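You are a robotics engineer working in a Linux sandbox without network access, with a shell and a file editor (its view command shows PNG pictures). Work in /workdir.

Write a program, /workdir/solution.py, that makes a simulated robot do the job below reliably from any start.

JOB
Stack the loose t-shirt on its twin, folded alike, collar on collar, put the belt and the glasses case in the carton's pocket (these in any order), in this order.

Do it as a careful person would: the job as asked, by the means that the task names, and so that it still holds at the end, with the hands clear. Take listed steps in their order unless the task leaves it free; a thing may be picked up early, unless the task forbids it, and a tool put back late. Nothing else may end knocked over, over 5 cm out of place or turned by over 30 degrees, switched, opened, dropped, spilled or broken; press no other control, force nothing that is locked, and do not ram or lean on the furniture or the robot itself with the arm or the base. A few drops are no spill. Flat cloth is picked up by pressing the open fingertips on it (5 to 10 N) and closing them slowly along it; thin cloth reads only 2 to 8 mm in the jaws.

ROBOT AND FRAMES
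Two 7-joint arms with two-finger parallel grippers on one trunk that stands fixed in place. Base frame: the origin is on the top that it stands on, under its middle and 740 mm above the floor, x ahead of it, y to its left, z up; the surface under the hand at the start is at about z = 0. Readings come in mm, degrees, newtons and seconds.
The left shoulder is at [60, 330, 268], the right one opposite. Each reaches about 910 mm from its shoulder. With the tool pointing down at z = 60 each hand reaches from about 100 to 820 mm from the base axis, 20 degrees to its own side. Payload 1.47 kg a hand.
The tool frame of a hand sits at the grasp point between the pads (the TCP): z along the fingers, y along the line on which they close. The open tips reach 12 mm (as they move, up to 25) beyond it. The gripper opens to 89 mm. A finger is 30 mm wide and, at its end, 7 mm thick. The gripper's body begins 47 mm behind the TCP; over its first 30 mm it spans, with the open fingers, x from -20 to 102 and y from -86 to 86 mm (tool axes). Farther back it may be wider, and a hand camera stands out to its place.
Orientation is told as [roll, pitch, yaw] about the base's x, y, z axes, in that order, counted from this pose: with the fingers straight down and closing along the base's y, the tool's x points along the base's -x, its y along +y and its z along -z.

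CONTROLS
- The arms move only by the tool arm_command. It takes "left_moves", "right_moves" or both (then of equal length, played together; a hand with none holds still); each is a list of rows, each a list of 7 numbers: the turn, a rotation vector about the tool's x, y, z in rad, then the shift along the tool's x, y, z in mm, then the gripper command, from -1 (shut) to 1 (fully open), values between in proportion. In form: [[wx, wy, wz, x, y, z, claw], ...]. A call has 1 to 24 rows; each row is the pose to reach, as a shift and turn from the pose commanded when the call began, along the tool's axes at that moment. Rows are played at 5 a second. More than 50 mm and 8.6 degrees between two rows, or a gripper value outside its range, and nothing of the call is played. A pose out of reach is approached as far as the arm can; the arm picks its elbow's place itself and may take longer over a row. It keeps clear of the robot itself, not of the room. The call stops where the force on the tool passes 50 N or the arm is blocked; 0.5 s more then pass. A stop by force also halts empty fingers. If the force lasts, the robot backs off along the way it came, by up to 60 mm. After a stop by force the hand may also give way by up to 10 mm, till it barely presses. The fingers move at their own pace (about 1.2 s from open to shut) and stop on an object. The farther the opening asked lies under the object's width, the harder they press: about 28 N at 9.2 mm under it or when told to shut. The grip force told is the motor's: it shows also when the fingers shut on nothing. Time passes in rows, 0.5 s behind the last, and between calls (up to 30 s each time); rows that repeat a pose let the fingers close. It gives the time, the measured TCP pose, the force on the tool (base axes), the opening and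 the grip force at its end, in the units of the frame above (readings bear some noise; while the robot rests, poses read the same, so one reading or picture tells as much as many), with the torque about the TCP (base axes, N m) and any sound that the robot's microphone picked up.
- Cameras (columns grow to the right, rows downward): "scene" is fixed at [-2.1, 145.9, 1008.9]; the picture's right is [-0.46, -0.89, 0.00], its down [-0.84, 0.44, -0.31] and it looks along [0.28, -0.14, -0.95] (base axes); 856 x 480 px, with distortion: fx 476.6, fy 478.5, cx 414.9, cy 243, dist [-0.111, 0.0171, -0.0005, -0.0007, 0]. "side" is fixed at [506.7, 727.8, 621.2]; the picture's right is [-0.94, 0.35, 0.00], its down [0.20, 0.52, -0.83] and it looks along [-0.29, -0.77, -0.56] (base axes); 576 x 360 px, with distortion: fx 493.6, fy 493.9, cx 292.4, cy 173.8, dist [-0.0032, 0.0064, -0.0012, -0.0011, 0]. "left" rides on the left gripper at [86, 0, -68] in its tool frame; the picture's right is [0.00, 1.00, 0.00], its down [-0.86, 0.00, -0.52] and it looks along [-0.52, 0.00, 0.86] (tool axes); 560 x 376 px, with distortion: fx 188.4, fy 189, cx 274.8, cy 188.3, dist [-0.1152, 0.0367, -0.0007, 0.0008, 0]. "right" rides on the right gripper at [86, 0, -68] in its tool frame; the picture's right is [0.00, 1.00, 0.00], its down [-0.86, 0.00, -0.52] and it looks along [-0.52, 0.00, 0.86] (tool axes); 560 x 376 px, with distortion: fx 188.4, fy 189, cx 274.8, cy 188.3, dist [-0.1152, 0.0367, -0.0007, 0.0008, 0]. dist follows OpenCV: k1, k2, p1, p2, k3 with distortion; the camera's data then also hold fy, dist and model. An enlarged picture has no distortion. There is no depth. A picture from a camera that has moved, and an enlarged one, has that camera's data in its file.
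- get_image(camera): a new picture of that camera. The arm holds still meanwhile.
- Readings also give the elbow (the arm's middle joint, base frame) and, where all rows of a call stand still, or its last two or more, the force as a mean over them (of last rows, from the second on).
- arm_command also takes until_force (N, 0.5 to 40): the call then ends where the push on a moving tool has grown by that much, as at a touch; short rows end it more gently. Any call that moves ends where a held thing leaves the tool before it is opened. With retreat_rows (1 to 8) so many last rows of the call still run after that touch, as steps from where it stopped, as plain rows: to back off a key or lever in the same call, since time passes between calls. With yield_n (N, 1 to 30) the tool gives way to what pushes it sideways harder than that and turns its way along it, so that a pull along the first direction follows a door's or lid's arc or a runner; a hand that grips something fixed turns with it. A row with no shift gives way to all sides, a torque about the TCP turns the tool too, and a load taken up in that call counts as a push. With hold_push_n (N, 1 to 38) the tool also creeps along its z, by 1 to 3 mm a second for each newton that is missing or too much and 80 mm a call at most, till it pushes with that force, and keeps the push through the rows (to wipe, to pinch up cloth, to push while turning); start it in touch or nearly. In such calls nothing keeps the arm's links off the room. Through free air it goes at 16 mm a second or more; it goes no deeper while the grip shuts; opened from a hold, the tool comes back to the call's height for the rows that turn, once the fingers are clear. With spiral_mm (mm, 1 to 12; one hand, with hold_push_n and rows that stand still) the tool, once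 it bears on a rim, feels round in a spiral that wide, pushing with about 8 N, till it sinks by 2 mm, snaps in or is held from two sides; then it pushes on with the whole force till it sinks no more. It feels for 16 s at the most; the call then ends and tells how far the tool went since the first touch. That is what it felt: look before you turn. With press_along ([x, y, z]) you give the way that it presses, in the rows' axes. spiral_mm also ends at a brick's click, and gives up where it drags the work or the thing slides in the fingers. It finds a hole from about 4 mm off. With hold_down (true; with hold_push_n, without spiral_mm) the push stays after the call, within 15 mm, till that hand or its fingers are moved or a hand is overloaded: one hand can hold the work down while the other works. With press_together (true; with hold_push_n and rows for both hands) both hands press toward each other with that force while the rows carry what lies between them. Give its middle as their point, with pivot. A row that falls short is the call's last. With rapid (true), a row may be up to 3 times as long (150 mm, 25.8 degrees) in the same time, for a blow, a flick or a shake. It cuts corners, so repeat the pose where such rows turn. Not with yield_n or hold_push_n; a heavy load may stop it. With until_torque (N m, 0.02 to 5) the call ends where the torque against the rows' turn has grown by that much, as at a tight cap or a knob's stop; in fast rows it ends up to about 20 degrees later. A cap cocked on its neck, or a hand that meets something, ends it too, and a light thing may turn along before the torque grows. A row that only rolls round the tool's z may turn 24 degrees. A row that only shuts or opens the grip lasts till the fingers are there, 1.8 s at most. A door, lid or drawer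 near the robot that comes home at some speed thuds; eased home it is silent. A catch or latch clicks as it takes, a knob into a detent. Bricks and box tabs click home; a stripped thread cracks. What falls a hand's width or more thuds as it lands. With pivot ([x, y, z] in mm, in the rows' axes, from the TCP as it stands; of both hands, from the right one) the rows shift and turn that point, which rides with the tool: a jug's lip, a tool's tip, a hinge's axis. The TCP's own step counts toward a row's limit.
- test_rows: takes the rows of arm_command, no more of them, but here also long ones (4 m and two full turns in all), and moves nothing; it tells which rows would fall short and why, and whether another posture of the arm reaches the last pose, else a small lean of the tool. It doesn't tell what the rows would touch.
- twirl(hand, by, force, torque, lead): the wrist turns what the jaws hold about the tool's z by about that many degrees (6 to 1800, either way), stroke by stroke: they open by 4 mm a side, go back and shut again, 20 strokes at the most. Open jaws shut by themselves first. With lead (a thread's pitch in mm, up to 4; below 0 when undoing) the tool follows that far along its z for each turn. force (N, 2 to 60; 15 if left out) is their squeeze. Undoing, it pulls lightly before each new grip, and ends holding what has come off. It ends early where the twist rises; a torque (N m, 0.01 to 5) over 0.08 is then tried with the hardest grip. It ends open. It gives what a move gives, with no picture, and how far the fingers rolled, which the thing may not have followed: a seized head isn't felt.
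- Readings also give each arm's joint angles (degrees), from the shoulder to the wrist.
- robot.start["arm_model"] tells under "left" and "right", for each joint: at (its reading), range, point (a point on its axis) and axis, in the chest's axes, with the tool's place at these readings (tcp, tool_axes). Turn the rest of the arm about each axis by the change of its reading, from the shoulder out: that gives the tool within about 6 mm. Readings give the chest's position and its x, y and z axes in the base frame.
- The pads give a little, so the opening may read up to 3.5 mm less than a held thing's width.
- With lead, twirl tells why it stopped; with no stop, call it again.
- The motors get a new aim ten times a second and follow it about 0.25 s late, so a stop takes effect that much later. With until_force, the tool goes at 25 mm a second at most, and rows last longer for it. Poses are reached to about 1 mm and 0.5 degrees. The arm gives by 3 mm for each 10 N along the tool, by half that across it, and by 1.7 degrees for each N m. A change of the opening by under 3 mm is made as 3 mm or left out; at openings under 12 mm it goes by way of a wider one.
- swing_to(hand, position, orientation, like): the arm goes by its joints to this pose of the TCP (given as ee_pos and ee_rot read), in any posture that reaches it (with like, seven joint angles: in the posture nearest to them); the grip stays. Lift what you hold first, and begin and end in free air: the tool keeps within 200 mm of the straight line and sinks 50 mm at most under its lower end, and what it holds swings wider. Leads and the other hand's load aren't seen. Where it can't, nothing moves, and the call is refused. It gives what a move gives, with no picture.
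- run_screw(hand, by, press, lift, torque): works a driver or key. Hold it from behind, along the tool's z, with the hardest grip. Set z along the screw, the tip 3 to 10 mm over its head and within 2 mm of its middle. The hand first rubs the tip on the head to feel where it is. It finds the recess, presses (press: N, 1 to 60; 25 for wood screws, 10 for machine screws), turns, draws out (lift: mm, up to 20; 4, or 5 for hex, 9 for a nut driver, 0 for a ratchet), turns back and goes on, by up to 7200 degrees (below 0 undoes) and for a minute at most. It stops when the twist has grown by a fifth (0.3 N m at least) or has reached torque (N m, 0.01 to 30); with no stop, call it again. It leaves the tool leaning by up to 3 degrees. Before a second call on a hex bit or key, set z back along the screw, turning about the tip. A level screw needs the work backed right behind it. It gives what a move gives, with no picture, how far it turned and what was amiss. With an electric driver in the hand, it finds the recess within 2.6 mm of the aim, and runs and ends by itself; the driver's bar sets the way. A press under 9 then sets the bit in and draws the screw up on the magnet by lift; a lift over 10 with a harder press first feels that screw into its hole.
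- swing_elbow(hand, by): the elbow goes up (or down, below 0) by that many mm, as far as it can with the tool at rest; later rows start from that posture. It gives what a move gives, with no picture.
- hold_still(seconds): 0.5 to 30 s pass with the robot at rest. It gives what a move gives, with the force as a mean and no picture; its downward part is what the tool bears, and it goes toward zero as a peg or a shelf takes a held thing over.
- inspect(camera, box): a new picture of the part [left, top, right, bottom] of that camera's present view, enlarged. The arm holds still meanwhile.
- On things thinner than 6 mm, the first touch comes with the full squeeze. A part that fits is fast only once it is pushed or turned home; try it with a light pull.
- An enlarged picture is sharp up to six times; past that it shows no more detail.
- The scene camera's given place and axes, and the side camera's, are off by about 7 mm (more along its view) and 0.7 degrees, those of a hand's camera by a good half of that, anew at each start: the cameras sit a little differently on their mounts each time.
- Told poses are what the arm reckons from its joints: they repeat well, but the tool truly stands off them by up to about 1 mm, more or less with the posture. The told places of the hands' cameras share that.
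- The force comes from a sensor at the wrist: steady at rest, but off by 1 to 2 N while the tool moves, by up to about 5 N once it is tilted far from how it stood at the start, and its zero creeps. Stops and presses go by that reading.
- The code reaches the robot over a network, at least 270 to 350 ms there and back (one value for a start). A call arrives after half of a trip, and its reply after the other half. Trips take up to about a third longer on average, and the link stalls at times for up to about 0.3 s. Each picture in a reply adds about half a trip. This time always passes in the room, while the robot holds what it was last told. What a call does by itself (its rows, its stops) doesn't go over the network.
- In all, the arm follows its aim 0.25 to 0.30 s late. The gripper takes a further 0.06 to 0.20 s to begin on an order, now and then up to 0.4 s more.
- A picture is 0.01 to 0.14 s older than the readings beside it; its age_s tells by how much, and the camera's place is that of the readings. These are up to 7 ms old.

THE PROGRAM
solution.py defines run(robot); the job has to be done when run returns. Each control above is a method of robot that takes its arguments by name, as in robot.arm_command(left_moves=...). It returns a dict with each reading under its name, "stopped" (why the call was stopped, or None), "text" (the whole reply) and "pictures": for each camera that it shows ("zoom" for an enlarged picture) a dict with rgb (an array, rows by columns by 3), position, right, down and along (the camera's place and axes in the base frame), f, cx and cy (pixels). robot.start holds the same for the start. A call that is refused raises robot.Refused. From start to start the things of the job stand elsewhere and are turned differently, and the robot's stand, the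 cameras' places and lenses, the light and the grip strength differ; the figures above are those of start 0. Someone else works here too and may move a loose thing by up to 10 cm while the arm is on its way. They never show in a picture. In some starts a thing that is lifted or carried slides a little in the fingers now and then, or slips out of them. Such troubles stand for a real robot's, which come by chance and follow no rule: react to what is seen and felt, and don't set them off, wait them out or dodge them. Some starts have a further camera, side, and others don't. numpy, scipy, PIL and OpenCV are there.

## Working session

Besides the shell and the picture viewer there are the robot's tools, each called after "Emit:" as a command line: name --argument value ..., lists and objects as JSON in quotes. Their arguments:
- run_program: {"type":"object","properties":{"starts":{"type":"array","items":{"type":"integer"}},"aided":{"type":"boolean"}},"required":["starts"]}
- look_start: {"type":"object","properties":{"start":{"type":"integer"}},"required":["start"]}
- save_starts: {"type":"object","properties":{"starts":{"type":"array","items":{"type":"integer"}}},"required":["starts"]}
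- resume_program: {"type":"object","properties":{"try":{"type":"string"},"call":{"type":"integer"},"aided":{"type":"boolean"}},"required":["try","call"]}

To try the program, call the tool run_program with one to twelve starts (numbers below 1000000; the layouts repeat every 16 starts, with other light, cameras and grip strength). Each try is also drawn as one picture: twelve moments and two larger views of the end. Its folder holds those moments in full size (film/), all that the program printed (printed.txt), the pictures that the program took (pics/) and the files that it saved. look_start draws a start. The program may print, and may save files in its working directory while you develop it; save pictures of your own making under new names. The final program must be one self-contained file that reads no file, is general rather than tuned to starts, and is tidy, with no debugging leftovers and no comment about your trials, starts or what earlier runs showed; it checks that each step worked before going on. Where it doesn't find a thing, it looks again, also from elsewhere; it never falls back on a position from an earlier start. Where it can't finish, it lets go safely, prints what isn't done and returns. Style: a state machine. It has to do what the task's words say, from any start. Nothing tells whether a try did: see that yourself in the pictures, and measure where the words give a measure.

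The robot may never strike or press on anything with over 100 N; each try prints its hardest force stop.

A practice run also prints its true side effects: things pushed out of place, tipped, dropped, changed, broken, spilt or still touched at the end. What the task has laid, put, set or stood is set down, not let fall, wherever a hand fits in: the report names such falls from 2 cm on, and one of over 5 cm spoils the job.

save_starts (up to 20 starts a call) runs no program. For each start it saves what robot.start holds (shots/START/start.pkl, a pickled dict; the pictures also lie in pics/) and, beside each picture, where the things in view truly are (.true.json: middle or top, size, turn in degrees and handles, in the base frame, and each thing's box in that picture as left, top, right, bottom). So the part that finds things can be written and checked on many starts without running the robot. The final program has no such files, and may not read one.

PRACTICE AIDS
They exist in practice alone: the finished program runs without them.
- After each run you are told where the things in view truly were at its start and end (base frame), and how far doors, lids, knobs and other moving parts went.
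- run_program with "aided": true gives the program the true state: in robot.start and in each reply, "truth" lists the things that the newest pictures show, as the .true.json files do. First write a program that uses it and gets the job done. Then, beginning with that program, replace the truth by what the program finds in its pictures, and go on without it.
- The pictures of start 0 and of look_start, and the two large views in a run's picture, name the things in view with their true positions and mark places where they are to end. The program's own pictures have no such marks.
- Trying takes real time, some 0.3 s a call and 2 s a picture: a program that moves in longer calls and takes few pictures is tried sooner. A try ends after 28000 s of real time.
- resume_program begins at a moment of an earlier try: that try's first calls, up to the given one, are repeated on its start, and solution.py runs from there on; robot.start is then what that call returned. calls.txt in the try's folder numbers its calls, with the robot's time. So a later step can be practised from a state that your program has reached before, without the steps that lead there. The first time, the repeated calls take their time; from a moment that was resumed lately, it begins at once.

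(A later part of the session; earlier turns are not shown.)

```bash
cd /workdir; cat dev/job.py
```

```text
CARTON = np.array([281.0, 324.0])
RIM = 45.0
POCKET_INSET = 43.0
HALF_BODY = 159.0
POSTS = [(np.array([0.0, 0.0]), 45), (np.array([60.0, 330.0]), 55)]
PARK = {"left": (380, 440, 300), "right": (380, -470, 300)}
LOOKOUTS = [(500, 330), (450, -100), (450, 620), (330, 100)]
CREASE_AT_SLEEVE, CREASE_AT_HEM = 93, 82
SHOULDERS_APART = 132
PRINT_TO_COLLAR = 120


class Case:
    """Too wide for the fingers to follow into the pocket: held high near one end, it lands on the other end."""
    name, find = "glasses case", staticmethod(find_case)
    length, width, height = 125, 50, 36
    grip, off_middle, dip, release = 16.5, 35, 12, 38
    slot, pocket_yaw = 58, 180

    @staticmethod
    def holds(seen):
        return [(seen.angle + turn, end * tilt) for turn in (0, 180) for end in (1, -1) for tilt in (12, 20, 28)]


class Belt:
    """Held across its middle, with the fingers in line with the pocket."""
    name, find = "belt", staticmethod(find_belt)
    length, width, height = 55, 55, 25
    grip, off_middle, dip, release = 5, 0, 0, 8
    slot, pocket_yaw = -70, 90

    @staticmethod
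    def holds(seen):
        return [(yaw, tilt) for yaw in range(0, 360, 30) for tilt in (0, 9, 18)]


class Eye:
    """A hand's camera."""

    def __init__(self, arms, hand):
        self.arms, self.hand = arms, hand
        self.lens = arms.robot.start["pictures"][hand]
        self.white = table_colour(self.lens["rgb"])
        self.bias = np.zeros(3)

    @staticmethod
    def pose(spot, yaw=180, lean=15, height=480):
        lean = lean * heading(yaw + 180)
        turn = rotation(yaw, lean)
        return dict(tip=at(spot, height) - turn @ CAMERA_AT + TIP * turn[:, 2], yaw=yaw, lean=lean)

    def go(self, spot, **pose):
        """Takes the camera over a spot, and the other hand out of the way."""
        self.arms.rise(HANDS, 150)
        paths = {h: [dict(tip=PARK[h], yaw=180, lean=(0, 0))] for h in HANDS if norm(self.arms.tip(h) - PARK[h]) > 20}
        self.arms.move({**paths, self.hand: [dict(self.pose(spot, **pose), opening=88)]})

    def plan(self, camera, middle, half, z):
        shift = at(Frame((0, 0), self.arms.state[self.hand][3]).point(*self.bias[:2]), self.bias[2])
        return Plan(dict(camera, position=camera["position"] - shift), self.white, middle, half, z)

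    def wide(self):
        return self.arms.robot.get_image(camera=self.hand)["pictures"][self.hand]

    def close(self, middle, half, z):
        place, turn = self.arms.measured(self.hand)
        right, down, along = CAMERA_AXES @ turn.T
        camera = dict(self.lens, position=place + turn @ CAMERA_AT, right=right, down=down, along=along)
        pixels = project(camera, [at(middle + np.multiply(half, (a, b)), z) for a in (-1, 0, 1) for b in (-1, 0, 1)])
        size = self.lens["rgb"].shape[1::-1]
        box = [int(v) for v in np.clip([pixels.min(0), pixels.max(0)], 0, size).ravel()]
        return self.plan(self.arms.robot.inspect(camera=self.hand, box=box)["pictures"]["zoom"], middle, half, z)


class Shirt(Frame):
    """The loose shirt as it lies, seen from the middle of its far edge."""

    def __init__(self, plan, outline, angle):
        ahead = outline @ heading(angle)
        end = Box(outline[ahead > ahead.max() - 200], angle)
        ahead = outline @ end.ahead
        end = Box(outline[ahead > ahead.max() - 200], angle)
        super().__init__(end.point(end.size[0] / 2 - 2, 0), end.angle)
        self.outline, self.width = outline, end.size[1]
        self.length = -self.local(outline)[:, 0].min() - 2
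        self.area = area(outline)
        self.print_up = (plan.sail & plan.within(outline)).sum() > 150

    def edge(self, back, side):
        """How far the cloth reaches to that side, so far behind the far edge."""
        local = self.local(self.outline)
        return (side * local[np.abs(local[:, 0] + back) < 12, 1]).max()

    def middle(self, back):
        return self.point(-back, (self.edge(back, 1) - self.edge(back, -1)) / 2)

    def neck(self):
        """The middle between the collar's two tips, which stand out at the near end."""
        hull = cv2.convexHull(self.outline.astype(np.float32))[:, 0]
        spans = [(a + b) / 2 for a, b in zip(hull, np.roll(hull, 1, axis=0))
                 if 70 < norm(a - b) < 125 and self.local([a, b])[:, 0].max() < 35 - self.length
                 and abs(self.local((a + b) / 2)[1]) < 70]
        return max(spans, key=lambda p: np.linalg.norm(self.outline - p, axis=1).min(), default=None)

    def centre(self, side):
        """Moves the frame onto the shirt's own middle line, going by the neck and a side that is not folded yet."""
        waist = self.point(-60, side * (self.edge(60, side) - HALF_BODY))
        neck = self.neck()
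        LOG("neck", None if neck is None else self.local(neck))
        turn = 0 if neck is None else np.clip(bearing(waist - neck) - self.angle, -5, 5)
        super().__init__(waist + 60 * heading(self.angle + turn), self.angle + turn)

    def lies(self, length, width):
        return length[0] < self.length < length[1] and width[0] < self.width < width[1]

    def hem_corners(self):
        angle = 0
        for _ in range(3):
            left, right = (self.outline[np.argmax(self.outline @ heading(angle + turn))] for turn in (45, -45))
            angle = bearing(left - right) - 90
        return left, right

    def shows_hem(self):
        left, right = self.hem_corners()
        local = Frame((left + right) / 2, bearing(left - right) - 90).local(self.outline)
        edge = local[(local[:, 0] > -60) & (np.abs(local[:, 1]) < 110), 0]
        return 265 < norm(left - right) < 350 and len(edge) > 150 and np.abs(edge).max() < 30 and self.area > 60000


class Job:
    """The state machine: each state does a step, checks it and returns the next state."""

    def __init__(self, robot):
        self.robot = robot
        self.arms = Arms(robot)
        self.eyes = {h: Eye(self.arms, h) for h in HANDS}
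        self.eye = self.eyes["left"]
        self.mishaps = (Trouble, robot.Refused, IndexError, ValueError)
        self.visits = Counter()
        self.carton = self.home = self.twin_place = self.twin_size = None
        self.lane = self.line = self.side = None
        self.plan = self.shirt = self.shirt_at = self.kind = self.thing = self.tilt = None
        self.shirt_angle = 0
        self.laid = self.patted = self.stacked = self.neat = False
        self.stowed = {}

    # Finding things

    def search(self, find, z, spots=LOOKOUTS, **pose):
        for spot in spots:
            self.eye.go(spot, **pose)
            found = find(self.eye.plan(self.eye.wide(), (370, 150), (350, 700), z))
            if found is not None:
                return found
        raise Trouble("found nothing from any lookout")

    def see_carton(self, **pose):
        """Looks at the carton closely, and for it if it is not where it was."""
        for _ in range(2):
            self.eye.go(self.carton.origin, **pose)
            self.plan = self.eye.close(self.carton.origin, (215, 235), RIM)
            carton = find_carton(self.plan)
            if carton is not None:
                self.carton = carton
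                return carton
            self.carton = self.search(find_carton, RIM)
        raise Trouble("the carton is not seen whole")

    def loose_cloth(self, plan):
        for outline in plan.outlines(plan.shirt, 8000):
            if self.carton.gap(outline).max() > 0:
                return outline

    def survey(self):
        self.arms.swing("right", PARK["right"], 180)
        self.arms.swing("left", **self.eye.pose(LOOKOUTS[0]))
        self.eye.white = table_colour(self.eye.wide()["rgb"])
        self.carton = self.search(find_carton, RIM)
        return self.calibrate

    def calibrate(self):
        """Two looks with the hand turned half round show the camera's error, and cancel it."""
        self.eye.bias[:] = 0
        first, second = self.see_carton(yaw=270), self.see_carton(yaw=90)
        error = Frame((0, 0), 90).local(second.origin - first.origin) / 2
        scale = (first.size + second.size).sum() / (2 * CARTON.sum())
        if norm(error) > 25:
            raise Trouble("the carton moved between two looks")
        self.eye.bias[:] = [*error, (scale - 1) * (480 - RIM)]
        self.home = self.see_carton().origin
        twins = [o for o in self.plan.outlines(self.plan.shirt, 25000) if self.carton.gap(o).max() < 0]
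        if not twins:
            raise Trouble("no folded shirt in the carton")
        twin = Box(self.home + (twins[0] - self.home) * (480 - 20) / (480 - RIM))
        self.twin_place, self.twin_size = self.carton.local(twin.origin), twin.size
        return self.find_room

    def find_room(self):
        """Finds the shirt and the free lane between the carton and whatever stands to its right."""
        heap = self.search(self.loose_cloth, 15, [(450, self.carton.origin[1] - 400), *LOOKOUTS])
        self.shirt_at = heap.mean(0)
        high = self.carton.outline[:, 1].min()
        self.eye.go((480, high - 270), lean=25)
        picture = self.eye.wide()
        self.arms.wall = find_wall(self.eye.plan(picture, (730, high - 270), (120, 250), 0))
        plan = self.eye.plan(picture, (420, high - 340), (230, 320), 25)
        others = plan.outlines(plan.coloured & (Box(heap).gap(plan.xy) > 20), 1000, join=5, trim=7)
        low = max([high - 600] + [o[:, 1].max() for o in others if o[:, 1].max() < heap[:, 1].min()])
        self.lane = np.clip(0, low + min(265, (high - low) / 2), high - min(265, (high - low) / 2))
        self.side = 1 if self.lane < -50 else -1
        self.line = min(high - 125, -55) if self.side > 0 else max(low + 150, min(15, high - 270))
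        LOG("room", self.arms.wall, low, high, self.lane, self.side, self.line, "bias", self.eye.bias, self.twin_place, self.twin_size)
        return self.read_shirt

    def read_shirt(self):
        """Looks how the shirt lies, and picks the step that comes next."""
        for _ in range(2):
            self.eye.go((min(self.shirt_at[0], 480), self.shirt_at[1]))
            self.plan = self.eye.close(self.shirt_at, (290, 320), 4)
            outline = self.loose_cloth(self.plan)
            if outline is not None and self.plan.whole(outline):
                break
            outline = self.search(self.loose_cloth, 4)
            self.shirt_at = outline.mean(0)
        self.shirt = shirt = Shirt(self.plan, outline, self.shirt_angle)
        self.shirt_at = Box(outline).origin
        LOG("shirt", "x", shirt.origin, shirt.angle, "L", shirt.length, "W", shirt.width, "A", shirt.area, shirt.print_up, shirt.shows_hem(),
            [[int(shirt.edge(b, s)) for s in (1, -1)] for b in (20, shirt.length / 2, shirt.length - 50)])
        for h in HANDS:
            self.arms.straighten(h)
        if not shirt.print_up and shirt.lies((400, 465), (292, 345)):
            return self.fold_first_side
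        if not shirt.print_up and shirt.lies((400, 465), (228, 292)):
            return self.fold_second_side
        if not shirt.print_up and shirt.lies((400, 465), (145, 228)):
            return self.fetch_carton
        return self.flatten if shirt.shows_hem() else self.spread

    # Laying the shirt out

    def tip_of(self, angle):
        """A place just inside the corner of the cloth that reaches farthest that way."""
        corner = self.shirt.outline[np.argmax(self.shirt.outline @ heading(angle))]
        cloth = self.plan.xy[self.plan.within(self.shirt.outline)]
        return cloth[np.linalg.norm(cloth - corner, axis=1) < 30].mean(0)

    def spread(self):
        """Lifts the heap by the two ends farthest apart, its cuffs, and draws it out toward the robot."""
        arms = self.arms
        angle = max(range(20, 161, 2), key=lambda a: np.ptp(self.shirt.outline @ heading(a)))
        left, right = self.tip_of(angle - 19), self.tip_of(angle + 199)
        LOG("cuffs", angle, left, right)
        grip = {"left": arms.grip_pose("left", left, 45), "right": arms.grip_pose("right", right, 0)}
        arms.move({"left": [dict(tip=(380, left[1] + 180, 230), yaw=grip["left"][0], lean=(0, 0))],
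                   "right": [dict(tip=at(right - 50, 200), yaw=grip["right"][0], lean=(0, 0))]})
        self.shirt_angle = 0
        arms.pinch({"right": (right, *grip["right"], None)}, 36)
        arms.carry({"right": [dict(tip=at(right - (20, 90), 25), lean=(0, 0))]})
        arms.pinch({"left": (left, *grip["left"], None)}, 36)

        def pair(x, half, z):
            return {h: dict(tip=(x, self.lane + SIDE[h] * half, z), yaw=90 * SIDE[h], lean=(0, 0)) for h in HANDS}

        lifted = {"left": at(left, 100), "right": at(right - (40, 100), 100)}
        arms.carry({h: [dict(tip=lifted[h]), pair(520, 190, 270)[h], pair(560, 208, 340)[h]] for h in HANDS})
        half = 208
        while half < 250 and arms.force("right")[1] - arms.force("left")[1] < 1.2:
            half += 8
            arms.carry({h: [pair(560, half, 340)[h]] for h in HANDS})
        way = [(635, 320), (635, 265), (505, 145), (395, 55), (305, 13)]
        arms.carry({h: [pair(x, half - 3, z)[h] for x, z in way] for h in HANDS})
        arms.let_go(HANDS, 30, 150)
        self.shirt_at = np.array([420, self.lane])
        return self.read_shirt

    def flatten(self):
        """Hangs the shirt from its hem corners and lays it face down, collar first."""
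        arms = self.arms
        left, right = self.shirt.hem_corners()
        hem = Frame((left + right) / 2, bearing(left - right) - 90)
        half = norm(left - right) / 2 - 19
        place = {h: hem.point(-12, SIDE[h] * half) for h in HANDS}
        grip = {h: arms.grip_pose(h, place[h], hem.angle) for h in HANDS}
        arms.move({h: [dict(tip=at(place[h] - (40, 0), 170), yaw=grip[h][0], lean=(0, 0))] for h in HANDS})
        arms.pinch({h: (place[h], *grip[h], None) for h in HANDS}, 30)
        angle = np.clip(-self.lane / 10, -20, 20)
        bed = Frame((605, self.lane + 4.4 * angle), angle)

        def over(h, ahead, z):
            return dict(tip=at(bed.point(ahead, SIDE[h] * half), z), yaw=grip[h][0] + angle - hem.angle)

        arms.carry({h: [dict(tip=at(place[h] - (60, 0), 130), lean=(0, 0)), over(h, -230, 380), over(h, -280, 465)]
                    for h in HANDS})
        arms.carry({h: [over(h, -470, 455)] * 9 for h in HANDS})
        way = [(-380, 390), (-200, 205), (-95, 95), (-35, 30), (-18, 20)]
        arms.carry({h: [over(h, ahead, z) for ahead, z in way] for h in HANDS})
        arms.let_go(HANDS)
        self.shirt_at, self.shirt_angle = bed.point(-200, 0), angle
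        return self.read_shirt

    # Folding

    def fold_side(self, side, holds, bed=None):
        """Folds one side over; with bed, draws the shirt there first. holds: hand -> (distance from the hem, crease)."""
        arms, body = self.arms, self.shirt
        place = {h: body.point(-back, side * min(body.edge(back, side) - 11, 200)) for h, (back, _) in holds.items()}
< truncated lines 309-373 >
...eft", at(wall + shift, 20), step=20)
        self.carton.origin = goal
        arms.let_go(["left"], 24, 130)
        self.see_carton()

    def fetch_carton(self):
        """Draws the carton nearer if the right hand could not reach the pile."""
        self.see_carton()
        room = self.carton.outline[:, 1].min() - self.shirt.outline[:, 1].max() - 18
        excess = min(self.twin().origin[1] - 270, room)
        if excess > 35:
            self.slide_carton(self.carton.origin - (0, excess))
            return self.read_shirt
        return self.lift_strip

    def lift_strip(self):
        """Pinches the shoulders side by side and lifts them until the strip hangs."""
        arms, shirt = self.arms, self.shirt
        collar, neck = shirt.middle(shirt.length - 60), shirt.neck()
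        collar = shirt.point(-shirt.length, shirt.local(collar if neck is None else (collar + neck) / 2)[1])
        strip = Frame(collar, bearing(shirt.middle(100) - collar))

        def over(h, ahead, z, aside=0):
            place = strip.point(ahead, SIDE[h] * (SHOULDERS_APART / 2 + aside))
            return dict(tip=at(place, z), yaw=self.abreast(h, place, strip.angle), lean=(0, 0))

        grip = {h: over(h, 38, 0) for h in HANDS}
        for h in HANDS:
            arms.swing(h, **over(h, 38, 150, 60))
        arms.pinch({h: (grip[h]["tip"][:2], grip[h]["yaw"], np.zeros(2), strip.ahead) for h in HANDS}, 56, 8, 5)
        way = [(80, 70), (186, 215), (284, 380), (294, 450)]
        arms.carry({h: [over(h, *point) for point in way] for h in HANDS}, 35)
        return self.land_strip

    def over_pile(self, *way):
        """Paths for both hands, side by side over the twin. way: points of (ahead, height, lean, farther apart)."""
        twin = self.twin()

        def over(h, ahead, z, lean=0, aside=0):
            return dict(tip=at(twin.point(ahead, SIDE[h] * (SHOULDERS_APART / 2 + aside)), z),
                        yaw=twin.angle - 90 * SIDE[h], lean=lean * twin.ahead)

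        return {h: [over(h, *point) for point in way] for h in HANDS}

    def land_strip(self):
        """Trails the strip's lower half onto the twin, at a shallow slope so that its flaps stay shut."""
        self.arms.carry(self.over_pile(*[(82, 445)] * 10), 25)
        self.arms.carry(self.over_pile((82, 402), (32, 388), (-28, 358), (-80, 320), (-106, 288), (-118, 216)), 25)
        return self.check_landing

    def check_landing(self):
        """A flap that has fallen open makes the hem too wide; then the strip goes up again."""
        twin, reach = self.twin(), []
        for h in HANDS:
            plan = self.eyes[h].close(twin.point(45, 0), (110, 160), 32)
            cloth = twin.local(plan.outlines(plan.shirt, 5000)[0])
            reach.append((SIDE[h] * cloth[cloth[:, 0] > 0, 1]).max())
        over = np.array(reach) - self.twin_size[1] / 2
        LOG("landing", over)
        if (over.max() > 14 or over.sum() > 18) and self.visits["land_strip"] < 3:
            self.arms.carry(self.over_pile((-60, 300), (40, 400), (82, 445)))
            return self.land_strip
        return self.fold_over

    def fold_over(self):
        """Folds the upper half over the lower one, which brings the collar onto the twin's."""
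        self.arms.carry(self.over_pile((-66, 188), (-20, 150), (4, 102, 7), (24, 52, 14)), 25)
        self.laid = True
        self.arms.slide_off(HANDS, self.twin().ahead, 30, 40, 14)
        return self.stroke

    def stroke(self):
        """Turns a collar that has curled back forward again, passing just above the cloth that lies flat."""
        self.arms.move({h: [dict(above, opening=0), {}, behind]
                        for h, (above, behind) in self.over_pile((-5, 110, 10), (0, 60, 10)).items()})
        self.arms.move(self.over_pile((85, 60, 14), (115, 75, 14)), 15)
        self.arms.move(self.over_pile((115, 120), (30, 230, 0, 60)))
        return self.check_stack

    def check_stack(self):
        """The pile has to be of the twin's size, with the print on top and the collar lying out flat."""
        self.see_carton()
        plan, twin = self.plan, self.twin()
        outline = plan.outlines(plan.shirt, 20000)[0]
        over = (np.abs(twin.local(outline)) - self.twin_size / 2).max()
        sail = plan.xy[plan.sail & plan.within(outline)]
        neck = Shirt(plan, outline, twin.angle + 180).neck()
        flat = neck is not None and len(sail) > 150 and (neck - sail.mean(0)) @ twin.ahead > PRINT_TO_COLLAR
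        LOG("stack over", np.array([twin.local(outline).max(0), -twin.local(outline).min(0)]) - self.twin_size / 2, "sail", twin.local(sail.mean(0)) + (19, 0) if len(sail) else None, flat, "\ntips", None if neck is None else twin.local(neck))
        if not flat and self.visits["stroke"] < 2:
            for h, (above,) in self.over_pile((30, 230, 0, 60)).items():
                self.arms.swing(h, **above)
            return self.stroke
        if not self.patted:
            return self.pat
        self.stacked, self.neat = True, flat and over < 28
        AFTER(self)
        return self.return_carton

    def pat(self):
        """Pats the pile flat along its middle, its fold and its shoulders."""
        arms, twin = self.arms, self.twin()
        self.patted = True
        for ahead, opening in ((40, 0), (10, 0), (-20, 0), (-50, 0), (-90, 0), (-90, 88), (30, 88)):
            above = dict(tip=at(twin.point(ahead, 0), 85), yaw=twin.angle + 180, lean=(0, 0), opening=opening)
            arms.move({"left": [above, {}, {}]})
            arms.feel_down("left", 10, 8)
            arms.rise(["left"], 85)
        return self.check_stack

    def return_carton(self):
        if norm(self.carton.origin - self.home) > 15:
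            self.slide_carton(self.home)
            return self.return_carton
        return self.check_pocket if self.kind else self.find_thing

    # Filling the pocket

    def find_thing(self):
        self.arms.inner = 118
        self.kind = next(kind for kind in (Case, Belt) if kind not in self.stowed)
        y = self.carton.origin[1]
        spots = [(350, y - 60), (330, y - 260), (330, y + 120), (480, y - 100), (450, y - 450)]
        self.thing = self.search(self.kind.find, 0.6 * self.kind.height, spots, lean=0)
        return self.approach

    def holding(self, middle, yaw, height, dip=0):
        """The hand's pose that puts the thing there, so high above the table."""
        end = np.sign(self.tilt)
        return dict(tip=at(middle - end * self.kind.off_middle * heading(yaw), self.kind.grip + height), yaw=yaw,
                    lean=(self.tilt - end * dip) * heading(yaw))

    def awkwardness(self, hold):
        """How badly a hold suits: for its lean, its turn and what stands round the thing."""
        yaw, tilt = hold
        hand = Frame(self.thing.origin - np.sign(tilt) * self.kind.off_middle * heading(yaw), yaw)
        body = np.array([hand.point(a - 1.5 * tilt, b) for a in (-20, 20) for b in (-86, 0, 86)]
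                        + [hand.point(-102 - 1.5 * tilt, b) for b in (-22, 22)])
        fingers = np.array([hand.point(a, b) for a in (-15, 15) for b in (-52, 52)])
        room = min(*(np.linalg.norm(body - post, axis=1).min() - radius for post, radius in POSTS),
                   self.carton.gap(fingers).min() + 10, 25)
        lean = self.arms.lean("left", at(hand.origin, 10), yaw, tilt * hand.ahead)
        turn = abs(wrap(yaw - self.arms.azimuth("left", hand.origin) - 180))
        return abs(tilt) / 2 + turn / 15 - room + 20 * norm(lean - tilt * hand.ahead)

    def slot(self):
        """The middle of the longer free stretch of the pocket."""
        for other, place in self.stowed.items():
            end = -1 if place > 0 else 1
            return (place + end * other.length / 2 + end * (CARTON[0] / 2 - 5)) / 2
        return self.kind.slot

    def way_to_pocket(self, yaw):
        """Round the arm's base and along the pocket, as low as the rim and the pile allow."""
        arms, pocket = self.arms, self.pocket()
        base, slot = arms.shoulder["left"][:2], pocket.point(self.slot(), 0)
        gate = pocket.point(-CARTON[0] / 2 - 30, 0)
        yaws = arms.unwound("left", self.thing.origin, yaw), arms.unwound("left", slot, pocket.angle + self.kind.pocket_yaw)
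        ends = [(norm(p - base), bearing(p - base), turn) for p, turn in zip((self.thing.origin, gate), yaws)]
        way = [(base + radius * heading(azimuth), turn) for radius, azimuth, turn in np.linspace(*ends, 6)]
        pile = Box([self.twin().point(*(self.twin_size / 2 * (a, b))) for a in (-1, 1) for b in (-1, 1)])
        near_pile = any(pile.gap(p) < self.kind.length / 2 + 20 for p, _ in way[:-1])
        return [self.holding(p, turn, 90 if near_pile else 60) for p, turn in way] + [self.holding(slot, yaws[1], 60)]

    def approach(self):
        """Finds a hold that the arm can keep all the way, and goes over the thing."""
        arms, xy = self.arms, self.thing.origin
        arms.swing("left", (340, 320, 280), 180)
        outward = heading(arms.azimuth("left", xy))
        for yaw, self.tilt in sorted(self.kind.holds(self.thing), key=self.awkwardness)[:8]:
            hover = [self.holding(arms.shoulder["left"][:2] + 260 * outward, yaw, 170),
                     dict(self.holding(xy, yaw, 100), opening=88)]
            LOG("try", yaw, self.tilt, self.awkwardness((yaw, self.tilt)))
            if arms.can({"left": hover + [self.holding(xy - 10 * outward, yaw, 0)] * 4 + self.way_to_pocket(yaw)}):
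                arms.move({"left": hover})
                return self.grasp
        raise Trouble("the %s is out of reach" % self.kind.name)

    def grasp(self):
        arms, kind = self.arms, self.kind
        seen = kind.find(self.eye.close(self.thing.origin, (130, 130), 0.85 * kind.height))
        if seen is None or norm(seen.origin - self.thing.origin) > 20:
            return self.find_thing
        LOG("hover", seen.origin, seen.angle, seen.size, seen.origin - self.thing.origin)
        self.thing, yaw = seen, arms.state["left"][3]
        if kind is Case:
            yaw += wrap(seen.angle - yaw, 180)
        arms.move({"left": [dict(self.holding(seen.origin, yaw, 40), opening=kind.width + 24)]})
        if arms.feel_down("left", kind.grip) > kind.grip + 5:
            raise Trouble("the fingers met something on the way down")
        arms.go("left", opening=0)
        self.check_grip()
        return self.stow

    def check_grip(self):
        if not 0.6 * self.kind.width < self.arms.opening("left") < self.kind.width + 9:
            raise Trouble("the %s is not in the fingers" % self.kind.name)

    def stow(self):
        arms, kind = self.arms, self.kind
        way = self.way_to_pocket(arms.state["left"][3])
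        for leg in way[:1], way[1:-1], way[-1:]:
            arms.move({"left": leg}, 25)
            self.check_grip()
        arms.move({"left": [self.holding(self.pocket().point(self.slot(), 0), way[-1]["yaw"], 60, kind.dip)]})
        z = arms.feel_down("left", kind.release - 2, 4)
        LOG("set down at", z - kind.release)
        if kind.release + 5 < z < kind.release + 25:
            z = arms.feel_down("left", kind.release, 10)
            LOG("then at", z - kind.release)
        if z > kind.release + 18:
            arms.move({"left": way[::-1]}, 25)
            raise Trouble("the %s does not go into the pocket" % kind.name)
        arms.let_go(["left"], arms.opening("left") + 7, 150)
        return self.check_pocket

    def check_pocket(self):
        self.see_carton()
        self.stowed = {}
        for kind in (Case, Belt):
            seen = kind.find(self.plan)
            if seen is not None:
                along, across = self.pocket().local(seen.origin)
                LOG(kind.name, along, across, seen.size, seen.angle)
                if abs(along) < (CARTON[0] - kind.length) / 2 + 5 and abs(across) < 22:
                    self.stowed[kind] = along
        return None if len(self.stowed) == 2 else self.find_thing

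    # Trouble

    def put_cloth_down(self):
        """Lays what the hands still hold of the shirt in the free lane, or where they are if that is low."""
        arms = self.arms
        holding = [h for h in HANDS if arms.holds_cloth(h)]
        for h in HANDS:
            if h not in holding and holding:
                self.park(h)
        if holding and min(arms.tip(h)[2] for h in holding) > 100:
            middle = np.mean([arms.tip(h) for h in holding], axis=0)
            way = [at(middle, max(middle[2], 330)), (330, self.lane, 330), (380, self.lane, 200), (560, self.lane, 30)]
            arms.move({h: [dict(tip=arms.tip(h) - middle + p, lean=(0, 0)) for p in way] for h in holding})

    def park(self, h):
        arms = self.arms
        if arms.state[h][6] < 1:
            if arms.opening(h) > 0.9:
                with suppress(Trouble, self.robot.Refused):
                    arms.feel_down(h, 8)
            arms.let_go([h], min(arms.opening(h) + 8, 88) if arms.opening(h) > 20 else 40, 60)
        arms.rise([h], 170)
        if norm(arms.tip(h) - PARK[h]) > 20:
            arms.swing(h, PARK[h], 180)

    def clear_hands(self):
        """Sets down whatever is held, lets go and takes both hands out of the way."""
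        steps = [(self.arms.rejoin, h) for h in HANDS]
        if self.shirt is not None and not self.laid:
            steps.append((self.put_cloth_down,))
        for step, *arguments in steps + [(self.park, h) for h in HANDS * 2]:
            with suppress(Trouble, self.robot.Refused):
                step(*arguments)

    def recover(self):
        self.clear_hands()
        if self.lane is None:
            return self.survey
        if self.stacked:
            self.see_carton()
            return self.return_carton
        return self.check_stack if self.laid else self.read_shirt

    def finish(self):
        """Leaves the hands clear and the carton in its place, and tells what is not done."""
        self.clear_hands()
        if self.home is not None and norm(self.carton.origin - self.home) > 15:
            with suppress(*self.mishaps):
                self.see_carton()
                self.slide_carton(self.home)
            self.clear_hands()
        if not self.neat:
            print("Not done: the t-shirt is not stacked neatly on its twin.")
        for kind in (Case, Belt):
            if kind not in self.stowed:
                print("Not done: the %s is not in the pocket." % kind.name)

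    def run(self):
        state = self.survey
        while state is not None and self.visits["recover"] < 6 and sum(self.visits.values()) < 80:
            LOG("==", state.__name__)
            self.visits[state.__name__] += 1
            try:
                state = state()
            except self.mishaps as mishap:
                print("%s: %s" % (state.__name__, mishap))
                LOG("TROUBLE", repr(mishap))
                state = self.recover
        LOG("== finish")
        self.finish()
```

```bash
cd /workdir; sed -n 300,378p dev/job.py
```

```text
        self.shirt_at, self.shirt_angle = bed.point(-200, 0), angle
        return self.read_shirt

    # Folding

    def fold_side(self, side, holds, bed=None):
        """Folds one side over; with bed, draws the shirt there first. holds: hand -> (distance from the hem, crease)."""
        arms, body = self.arms, self.shirt
        place = {h: body.point(-back, side * min(body.edge(back, side) - 11, 200)) for h, (back, _) in holds.items()}
        grip = {h: arms.grip_pose(h, place[h], body.angle + 90) for h in HANDS}
        for h in HANDS:
            if h == "right":
                arms.swing(h, (min(place[h][0], 450), place[h][1] - 30, 230), grip[h][0])
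            arms.go(h, at(place[h] - (20, 0), 170), yaw=grip[h][0], lean=(0, 0))
        arms.pinch({h: (place[h], *grip[h], -side * body.left) for h in HANDS}, 34)
        held = {h: body.local(arms.tip(h)) for h in HANDS}
        if bed:
            drawn = {h: bed.point(*held[h]) - side * bed.left * 22 for h in HANDS}
            arms.carry({h: [dict(tip=at(arms.tip(h), 23), lean=(0, 0)),
                            dict(tip=at((arms.tip(h)[:2] + drawn[h]) / 2, 58)),
                            dict(tip=at(drawn[h], 58), yaw=grip[h][0] + bed.angle - body.angle)] for h in HANDS}, 20)
            body = Frame(bed.point(0, -side * 14), bed.angle)
        paths = {}
        for h, (_, crease) in holds.items():
            start, end = body.point(*held[h]), body.point(held[h][0], side * (2 * crease + 20) - held[h][1])
            lean = grip[h][1] * (bed is None)
            height, last = max(0.8 * (abs(held[h][1]) - crease), 0 if bed else 40), 15 + 0.2 * norm(lean)
            paths[h] = [dict(tip=at(start + (end - start) * (1 - np.cos(np.pi * p)) / 2, height * np.sin(np.pi * p) + 5 + (last - 5) * p),
                             lean=lean - side * body.left * 16 * p) for p in np.arange(4 if bed else 1, 9) / 8]
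        arms.carry(paths, 25)
        self.shirt_at, self.shirt_angle = body.point(-215, 0), body.angle
        arms.slide_off(HANDS, -side * body.left, 26, 42, 0)
        return self.read_shirt

    def fold_first_side(self):
        near, far = HANDS[::-1] if self.side > 0 else HANDS
        self.shirt.centre(self.side)
        bed = Frame((min(610, self.arms.wall - 75), self.line), 0)
        holds = {near: (self.shirt.length - 92, CREASE_AT_SLEEVE), far: (20, CREASE_AT_HEM)}
        return self.fold_side(self.side, holds, bed)

    def fold_second_side(self):
        """Makes up for half of what the first side came out too wide or too narrow."""
        shirt = self.shirt
        near, far = HANDS[::-1] if self.side > 0 else HANDS
        shirt.centre(-self.side)
        folded = [shirt.edge(back, self.side) for back in (shirt.length - 92, 60)]
        LOG("first fold at", np.array(folded))
        more = np.clip(np.subtract((CREASE_AT_SLEEVE, CREASE_AT_HEM + 4), folded), -12, 12) / 2
        holds = {near: (shirt.length - 92, CREASE_AT_SLEEVE + more[0]), far: (20, CREASE_AT_HEM + more[1])}
        return self.fold_side(-self.side, holds)

    def abreast(self, h, xy, angle):
        """The yaw that turns the hand's camera away from the other hand."""
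        azimuth = self.arms.azimuth(h, xy)
        return azimuth + SIDE[h] * min((SIDE[h] * (angle - azimuth) - 180) % 360 + 90, 338)

    # Stacking

    def pocket(self):
        return Frame(self.carton.point(0, POCKET_INSET - CARTON[1] / 2), self.carton.angle)

    def twin(self):
        return Frame(self.carton.point(*self.twin_place), self.carton.angle)

    def slide_carton(self, goal):
        """Slides the carton by the outer wall of its pocket."""
        arms = self.arms
        wall, shift = self.carton.point(0, 2 - CARTON[1] / 2), goal - self.carton.origin
        arms.move({"left": [dict(tip=at(wall, 150), yaw=self.carton.angle + 180, lean=(0, 0), opening=30)]})
        if arms.feel_down("left", 20) > 26:
            raise Trouble("the fingers did not get round the carton's wall")
        arms.go("left", opening=0)
        arms.go("left", at(wall + shift, 20), step=20)
        self.carton.origin = goal
        arms.let_go(["left"], 24, 130)
        self.see_carton()

    def fetch_carton(self):
```

```bash
cd /workdir; cat dev/core.py
```

```text
from collections import Counter
from contextlib import suppress

import cv2
import numpy as np
from scipy.spatial.transform import Rotation

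HANDS = ("left", "right")
SIDE = {"left": 1, "right": -1}
DOWN = np.diag([-1.0, 1.0, -1.0])
TIP = 25.0
GRIPPER = np.array([[102, 22, -72], [102, -22, -72], [102, 22, -115], [102, -22, -115],
                    [20, 70, -75], [20, -70, -75], [-20, 70, -75], [-20, -70, -75]])
WRIST_BEHIND, WRIST_RADIUS = 290, 58
CAMERA_AT = np.array([86.0, 0.0, -68.0])
CAMERA_AXES = np.array([[0, 1, 0], [-0.857, 0, -0.515], [-0.515, 0, 0.857]])


class Trouble(Exception):
    """A step did not go as planned."""


def heading(deg):
    return np.array([np.cos(np.radians(deg)), np.sin(np.radians(deg))])


def bearing(v):
    return float(np.degrees(np.arctan2(v[1], v[0])))


def wrap(deg, period=360):
    return (deg + period / 2) % period - period / 2


def norm(v):
    return float(np.linalg.norm(v))


def at(xy, z):
    return np.array([xy[0], xy[1], z], float)


def rotation(yaw, lean):
    tilt = Rotation.from_rotvec([lean[1], -lean[0], 0], degrees=True)
    return (tilt * Rotation.from_euler("z", yaw, degrees=True)).as_matrix() @ DOWN


def turn_between(a, b):
    return float(np.degrees(np.arccos(np.clip((np.trace(a.T @ b) - 1) / 2, -1, 1))))


def bulk(turn):
    """How far the gripper and the wrist stand out beyond the fingertips, along the base's x."""
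    return max((GRIPPER @ turn[0]).max(), WRIST_RADIUS - WRIST_BEHIND * turn[0, 2])


class Arms:
    """Moves the hands. A hand's state is [x, y, z of the shut fingertips, yaw, lean x, lean y, opening]."""

    def __init__(self, robot):
        self.robot = robot
        self.reply = robot.start
        self.shoulder = {h: np.array([60.0, 330.0 * SIDE[h], 268.0]) for h in HANDS}
        self.aim, self.state = {}, {}
        self.inner, self.wall = 165.0, np.inf
        for h in HANDS:
            opening = self.opening(h)
            self.state[h] = np.array([0, 0, 0, 0, 0, 0, opening if opening > 15 else 0.0])
            self.resync(h)

    def opening(self, h):
        return self.reply[h + "_opening"]

    def force(self, h):
        return np.array(self.reply[h + "_contact_force"], float)

    def measured(self, h):
        turn = Rotation.from_euler("xyz", self.reply[h + "_ee_rot"], degrees=True)
        return np.array(self.reply[h + "_ee_pos"], float), turn.as_matrix() @ DOWN

    def tip(self, h):
        return self.state[h][:3].copy()

    def azimuth(self, h, xy):
        return bearing(np.asarray(xy)[:2] - self.shoulder[h][:2])

    def unwound(self, h, xy, yaw):
        """The yaw counted so that the wrist gets there without passing its end stop."""
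        back = self.azimuth(h, xy) + 180 * SIDE[h]
        return back + wrap(yaw - back)

    def lean(self, h, tip, yaw, wish=(0, 0)):
        """The lean nearest to the wished one that keeps the wrist in reach and the hand off the wall."""
        wish, outward = np.asarray(wish, float), heading(self.azimuth(h, tip))
        aside = wish - (wish @ outward) * outward
        length = 272 * np.cos(np.radians(norm(aside)))
        t = np.radians(np.arange(-40, 60.1, 0.25))
        flat = norm(tip[:2] - self.shoulder[h][:2]) - length * np.sin(t) - 76 * np.cos(t)
        span = np.hypot(np.hypot(flat, 272 * np.sin(np.radians(norm(aside)))),
                        tip[2] + length * np.cos(t) - 76 * np.sin(t) - self.shoulder[h][2])
        miss = np.maximum(span - 628, 0) + np.maximum(self.inner - flat, 0)
        lean = aside + np.degrees(t[np.argmin(miss + np.abs(t - np.radians(wish @ outward)))]) * outward
        while lean[0] < 45 and tip[0] + bulk(rotation(yaw, lean)) > self.wall - 8:
            lean[0] += 0.5
        return lean

    def pose(self, h, state):
        turn = rotation(state[3], self.lean(h, state[:3], state[3], state[4:6]))
        return state[:3] - TIP * turn[:, 2], turn

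    def resync(self, h):
        place, turn = self.aim[h] = self.measured(h)
        tip, z = place + TIP * turn[:, 2], turn[:, 2]
        lean = np.degrees(np.arccos(np.clip(-z[2], -1, 1))) * heading(bearing(z))
        upright = rotation(0, lean).T @ turn
        self.state[h][:6] = [*tip, self.unwound(h, tip, -bearing(upright[:, 0])), *lean]

    def rejoin(self, h):
        """A stop may leave the hand leaning as its state cannot tell; this turns it back about its tips."""
        *row, claw = self.moves({h: [self.state[h]]})[h + "_moves"][0]
        count = int(max(norm(row[:3]) / 0.05, norm(row[3:]) / 10))
        if count:
            rows = [[v * (i + 1) / count for v in row] + [claw] for i in range(count)]
            self.reply = self.robot.arm_command(**{h + "_moves": rows})
            self.resync(h)

    def grip_pose(self, h, xy, closing):
        """Yaw and lean for a pinch: near the wished line of closing, with both fingertips equally low."""
        outward = self.azimuth(h, xy) + 180
        options = [(abs(off) + 2 * abs(tilt) + 0.02 * abs(wrap(yaw - outward)), yaw, tilt)
                   for off in range(-90, 90, 6) for yaw in (closing + 90 + off, closing - 90 + off)
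                   for tilt in range(-56, 17, 4) if abs(wrap(yaw - outward)) < 150]
        for _, yaw, tilt in sorted(options):
            wish = tilt * heading(yaw)
            if all(norm(self.lean(h, at(xy + shift * heading(yaw + 90), 0), yaw, wish) - wish) < 0.4
                   for shift in (-12, 12)):
                return yaw, wish
        raise Trouble("a place is out of the %s hand's reach" % h)

    def goal(self, h, last, tip=None, yaw=None, lean=None, opening=None):
        state = last.copy()
        if tip is not None:
            state[:3] = tip
        if yaw is not None:
            state[3] = self.unwound(h, state[:2], yaw)
        if lean is not None:
            state[4:6] = lean
        if opening is not None:
            state[6] = opening
        return state

    def plan(self, paths, step):
        """Rows of states for each hand, through the way points (dicts for goal)."""
        now = {h: self.state[h] for h in paths}
        rows = {h: [] for h in paths}
        for points in zip(*paths.values()):
            then = {h: self.goal(h, now[h], **p) for h, p in zip(paths, points)}
            count = max(1, *(int(np.ceil(max(norm((then[h] - now[h])[:3]) / step,
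                                             norm((then[h] - now[h])[3:6]) / 8))) for h in paths))
            while True:
                leg = {h: np.linspace(now[h], then[h], count + 1) for h in paths}
                if all(self.smooth(h, leg[h]) for h in paths):
                    break
                count += 1
            for h in paths:
                rows[h] += list(leg[h][1:])
            now = then
        return rows

    def smooth(self, h, states):
        poses = [self.pose(h, s) for s in states]
        return all(norm(b[0] - a[0]) < 48 and turn_between(a[1], b[1]) < 8.2 for a, b in zip(poses, poses[1:]))

    def moves(self, rows):
        moves = {}
        for h, states in rows.items():
            origin, axes = self.aim[h]
            moves[h + "_moves"] = []
            for state in states:
                place, turn = self.pose(h, state)
                row = [*Rotation.from_matrix(axes.T @ turn).as_rotvec(), *(axes.T @ (place - origin)),
                       np.clip(state[6] / 44.4 - 1, -1, 1)]
                moves[h + "_moves"].append([float(v) for v in row])
        return moves

    def play(self, rows, **options):
        self.reply = self.robot.arm_command(**self.moves(rows), **options)
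        for h, states in rows.items():
            self.state[h] = states[-1].copy()
            self.aim[h] = self.pose(h, states[-1])

    def arrived(self, h):
        place, turn = self.measured(h)
        return norm(place - self.aim[h][0]) < 9 and turn_between(turn, self.aim[h][1]) < 4

    def move(self, paths, step=45):
        rows = self.plan(paths, step)
        count = len(next(iter(rows.values())))
        for part in np.array_split(np.arange(count), -(-count // 24)):
            self.play({h: [rows[h][i] for i in part] for h in rows})
            if self.reply["stopped"] or not all(self.arrived(h) for h in rows):
                for h in rows:
                    self.resync(h)
                raise Trouble("a move ended early (%s)" % (self.reply["stopped"] or "out of reach"))

    def go(self, h, tip=None, step=45, **rest):
        self.move({h: [dict(tip=tip, **rest)]}, step)

    def can(self, paths):
        rows = self.plan(paths, 45)
        picks = np.unique(np.linspace(0, len(next(iter(rows.values()))) - 1, 24).round().astype(int))
        reply = self.robot.test_rows(**self.moves({h: [rows[h][i] for i in picks] for h in rows}))
        return "fall short" not in reply["text"]

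    def feel_down(self, h, z, force=5):
        """Lowers the hand to z or to a touch, and tells the height that it came to."""
        step = max(8, (self.tip(h)[2] - z) / 16)
        self.play(self.plan({h: [dict(tip=at(self.tip(h), z))]}, step), until_force=force)
        self.resync(h)
        return self.tip(h)[2]

    def swing(self, h, tip, yaw, lean=(0, 0)):
        """Goes there by the joints, into the plain posture with the elbow up."""
        state = self.goal(h, self.state[h], tip, yaw, lean)
        place, turn = self.pose(h, state)
        azimuth = SIDE[h] * self.azimuth(h, tip)
        like = [-azimuth, 0, 0, 100, 0, 80, SIDE[h] * float(state[3]) - azimuth - 180]
        angles = Rotation.from_matrix(turn @ DOWN).as_euler("xyz", degrees=True)
        self.reply = self.robot.swing_to(hand=h, position=place.tolist(), orientation=angles.tolist(), like=like)
        self.state[h], self.aim[h] = state, (place, turn)
        if self.reply["stopped"] or not self.arrived(h):
            self.resync(h)
            raise Trouble("a swing ended early")

    def rise(self, hands, z):
        for _ in range(3):
            hands = [h for h in hands if self.tip(h)[2] < z - 5]
            if not hands:
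                return
            with suppress(Trouble):
                self.move({h: [dict(tip=at(self.tip(h), z))] for h in hands})
        raise Trouble("a hand cannot rise")

    def straighten(self, h):
        """Brings an arm whose elbow has wandered back to the plain posture."""
        angles = self.reply[h + "_joint angles"]
        if abs(angles[2]) > 50 or abs(angles[4]) > 70:
            self.swing(h, self.tip(h), self.state[h][3], self.state[h][4:6])

    def holds_cloth(self, h, least=0.9):
        return self.state[h][6] < 1 and self.opening(h) > least

    def pinch(self, grips, opening, push=7, top=3, least=0.9):
        """Pinches up cloth. grips: hand -> (place, yaw, lean, side of the finger that stays put or None)."""
        for wider in (0, 8, 16):
            self.pinch_once(grips, opening + wider, push + wider / 8, top)
            grips = {h: grip for h, grip in grips.items() if not self.holds_cloth(h, least if wider < 16 else 0.9)}
            if not grips:
                return
            self.let_go(grips, opening, 30)
        raise Trouble("the fingers caught no cloth")

    def pinch_once(self, grips, opening, push, top):
        start = {h: at(xy + 9 * np.sin(np.radians(lean)), top + 6 + 9 * np.sin(np.radians(norm(lean))))
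                 for h, (xy, yaw, lean, still) in grips.items()}
        self.move({h: [dict(tip=at(start[h], np.clip(self.tip(h)[2], 40, 115)), yaw=grips[h][1], lean=grips[h][2],
                            opening=opening), dict(tip=start[h])] for h in grips})
        rows = {}
        for h, (xy, yaw, lean, still) in grips.items():
            across = heading(yaw + 90)
            shift = 0 * across if still is None else across * np.sign(across @ still) * opening / 2
            parts = [0, 0, 0, 0, 0, 0.17, 0.33, 0.5, 0.67, 0.83, 1, 1, 1]
            rows[h] = [self.goal(h, self.state[h], start[h] + at(shift * p + across * 0.3 * (i % 2), 0),
                                 opening=opening * (1 - p)) for i, p in enumerate(parts)]
        self.play(rows, hold_push_n=push)
        if self.reply["stopped"]:
            for h in grips:
                self.resync(h)
            self.let_go(grips, opening, 30)
            return
        for h in grips:
            place, turn = self.aim[h]
            sunk = (self.measured(h)[0] - place - 0.8 * self.force(h)) @ turn[:, 2]
            self.aim[h] = (place + sunk * turn[:, 2], turn)
            self.state[h][:3] += sunk * turn[:, 2]

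    def carry(self, paths, step=45):
        self.move(paths, step)
        if not all(self.holds_cloth(h) for h in paths):
            raise Trouble("the cloth slipped out")

    def let_go(self, hands, opening=26, rise=70):
        self.move({h: [dict(opening=opening)] * 2 for h in hands})
        self.move({h: [dict(tip=self.tip(h) + [0, 0, up]) for up in (20, rise)] for h in hands})

    def slide_off(self, hands, way, opening, run, up):
        """Opens the hands and draws them off the way that the cloth is to lie."""
        self.move({h: [dict(opening=opening), dict(tip=self.tip(h) + at(way * run, up)),
                       dict(tip=self.tip(h) + at(way * (run + 14), 80))] for h in hands}, 20)


def project(camera, points):
    p = np.atleast_2d(points) - camera["position"]
    depth = np.maximum(p @ camera["along"], 1e-3)
    x, y = p @ camera["right"] / depth, p @ camera["down"] / depth
    if "dist" in camera:
        k1, k2, p1, p2, k3 = camera["dist"]
        r = np.minimum(x * x + y * y, 3.0)
        x, y = x * k + 2 * p1 * x * y + p2 * (r + 2 * x * x), y * k + p1 * (r + 2 * y * y) + 2 * p2 * x * y
    return np.stack([camera["f"] * x + camera["cx"], camera.get("fy", camera["f"]) * y + camera["cy"]], -1)
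```

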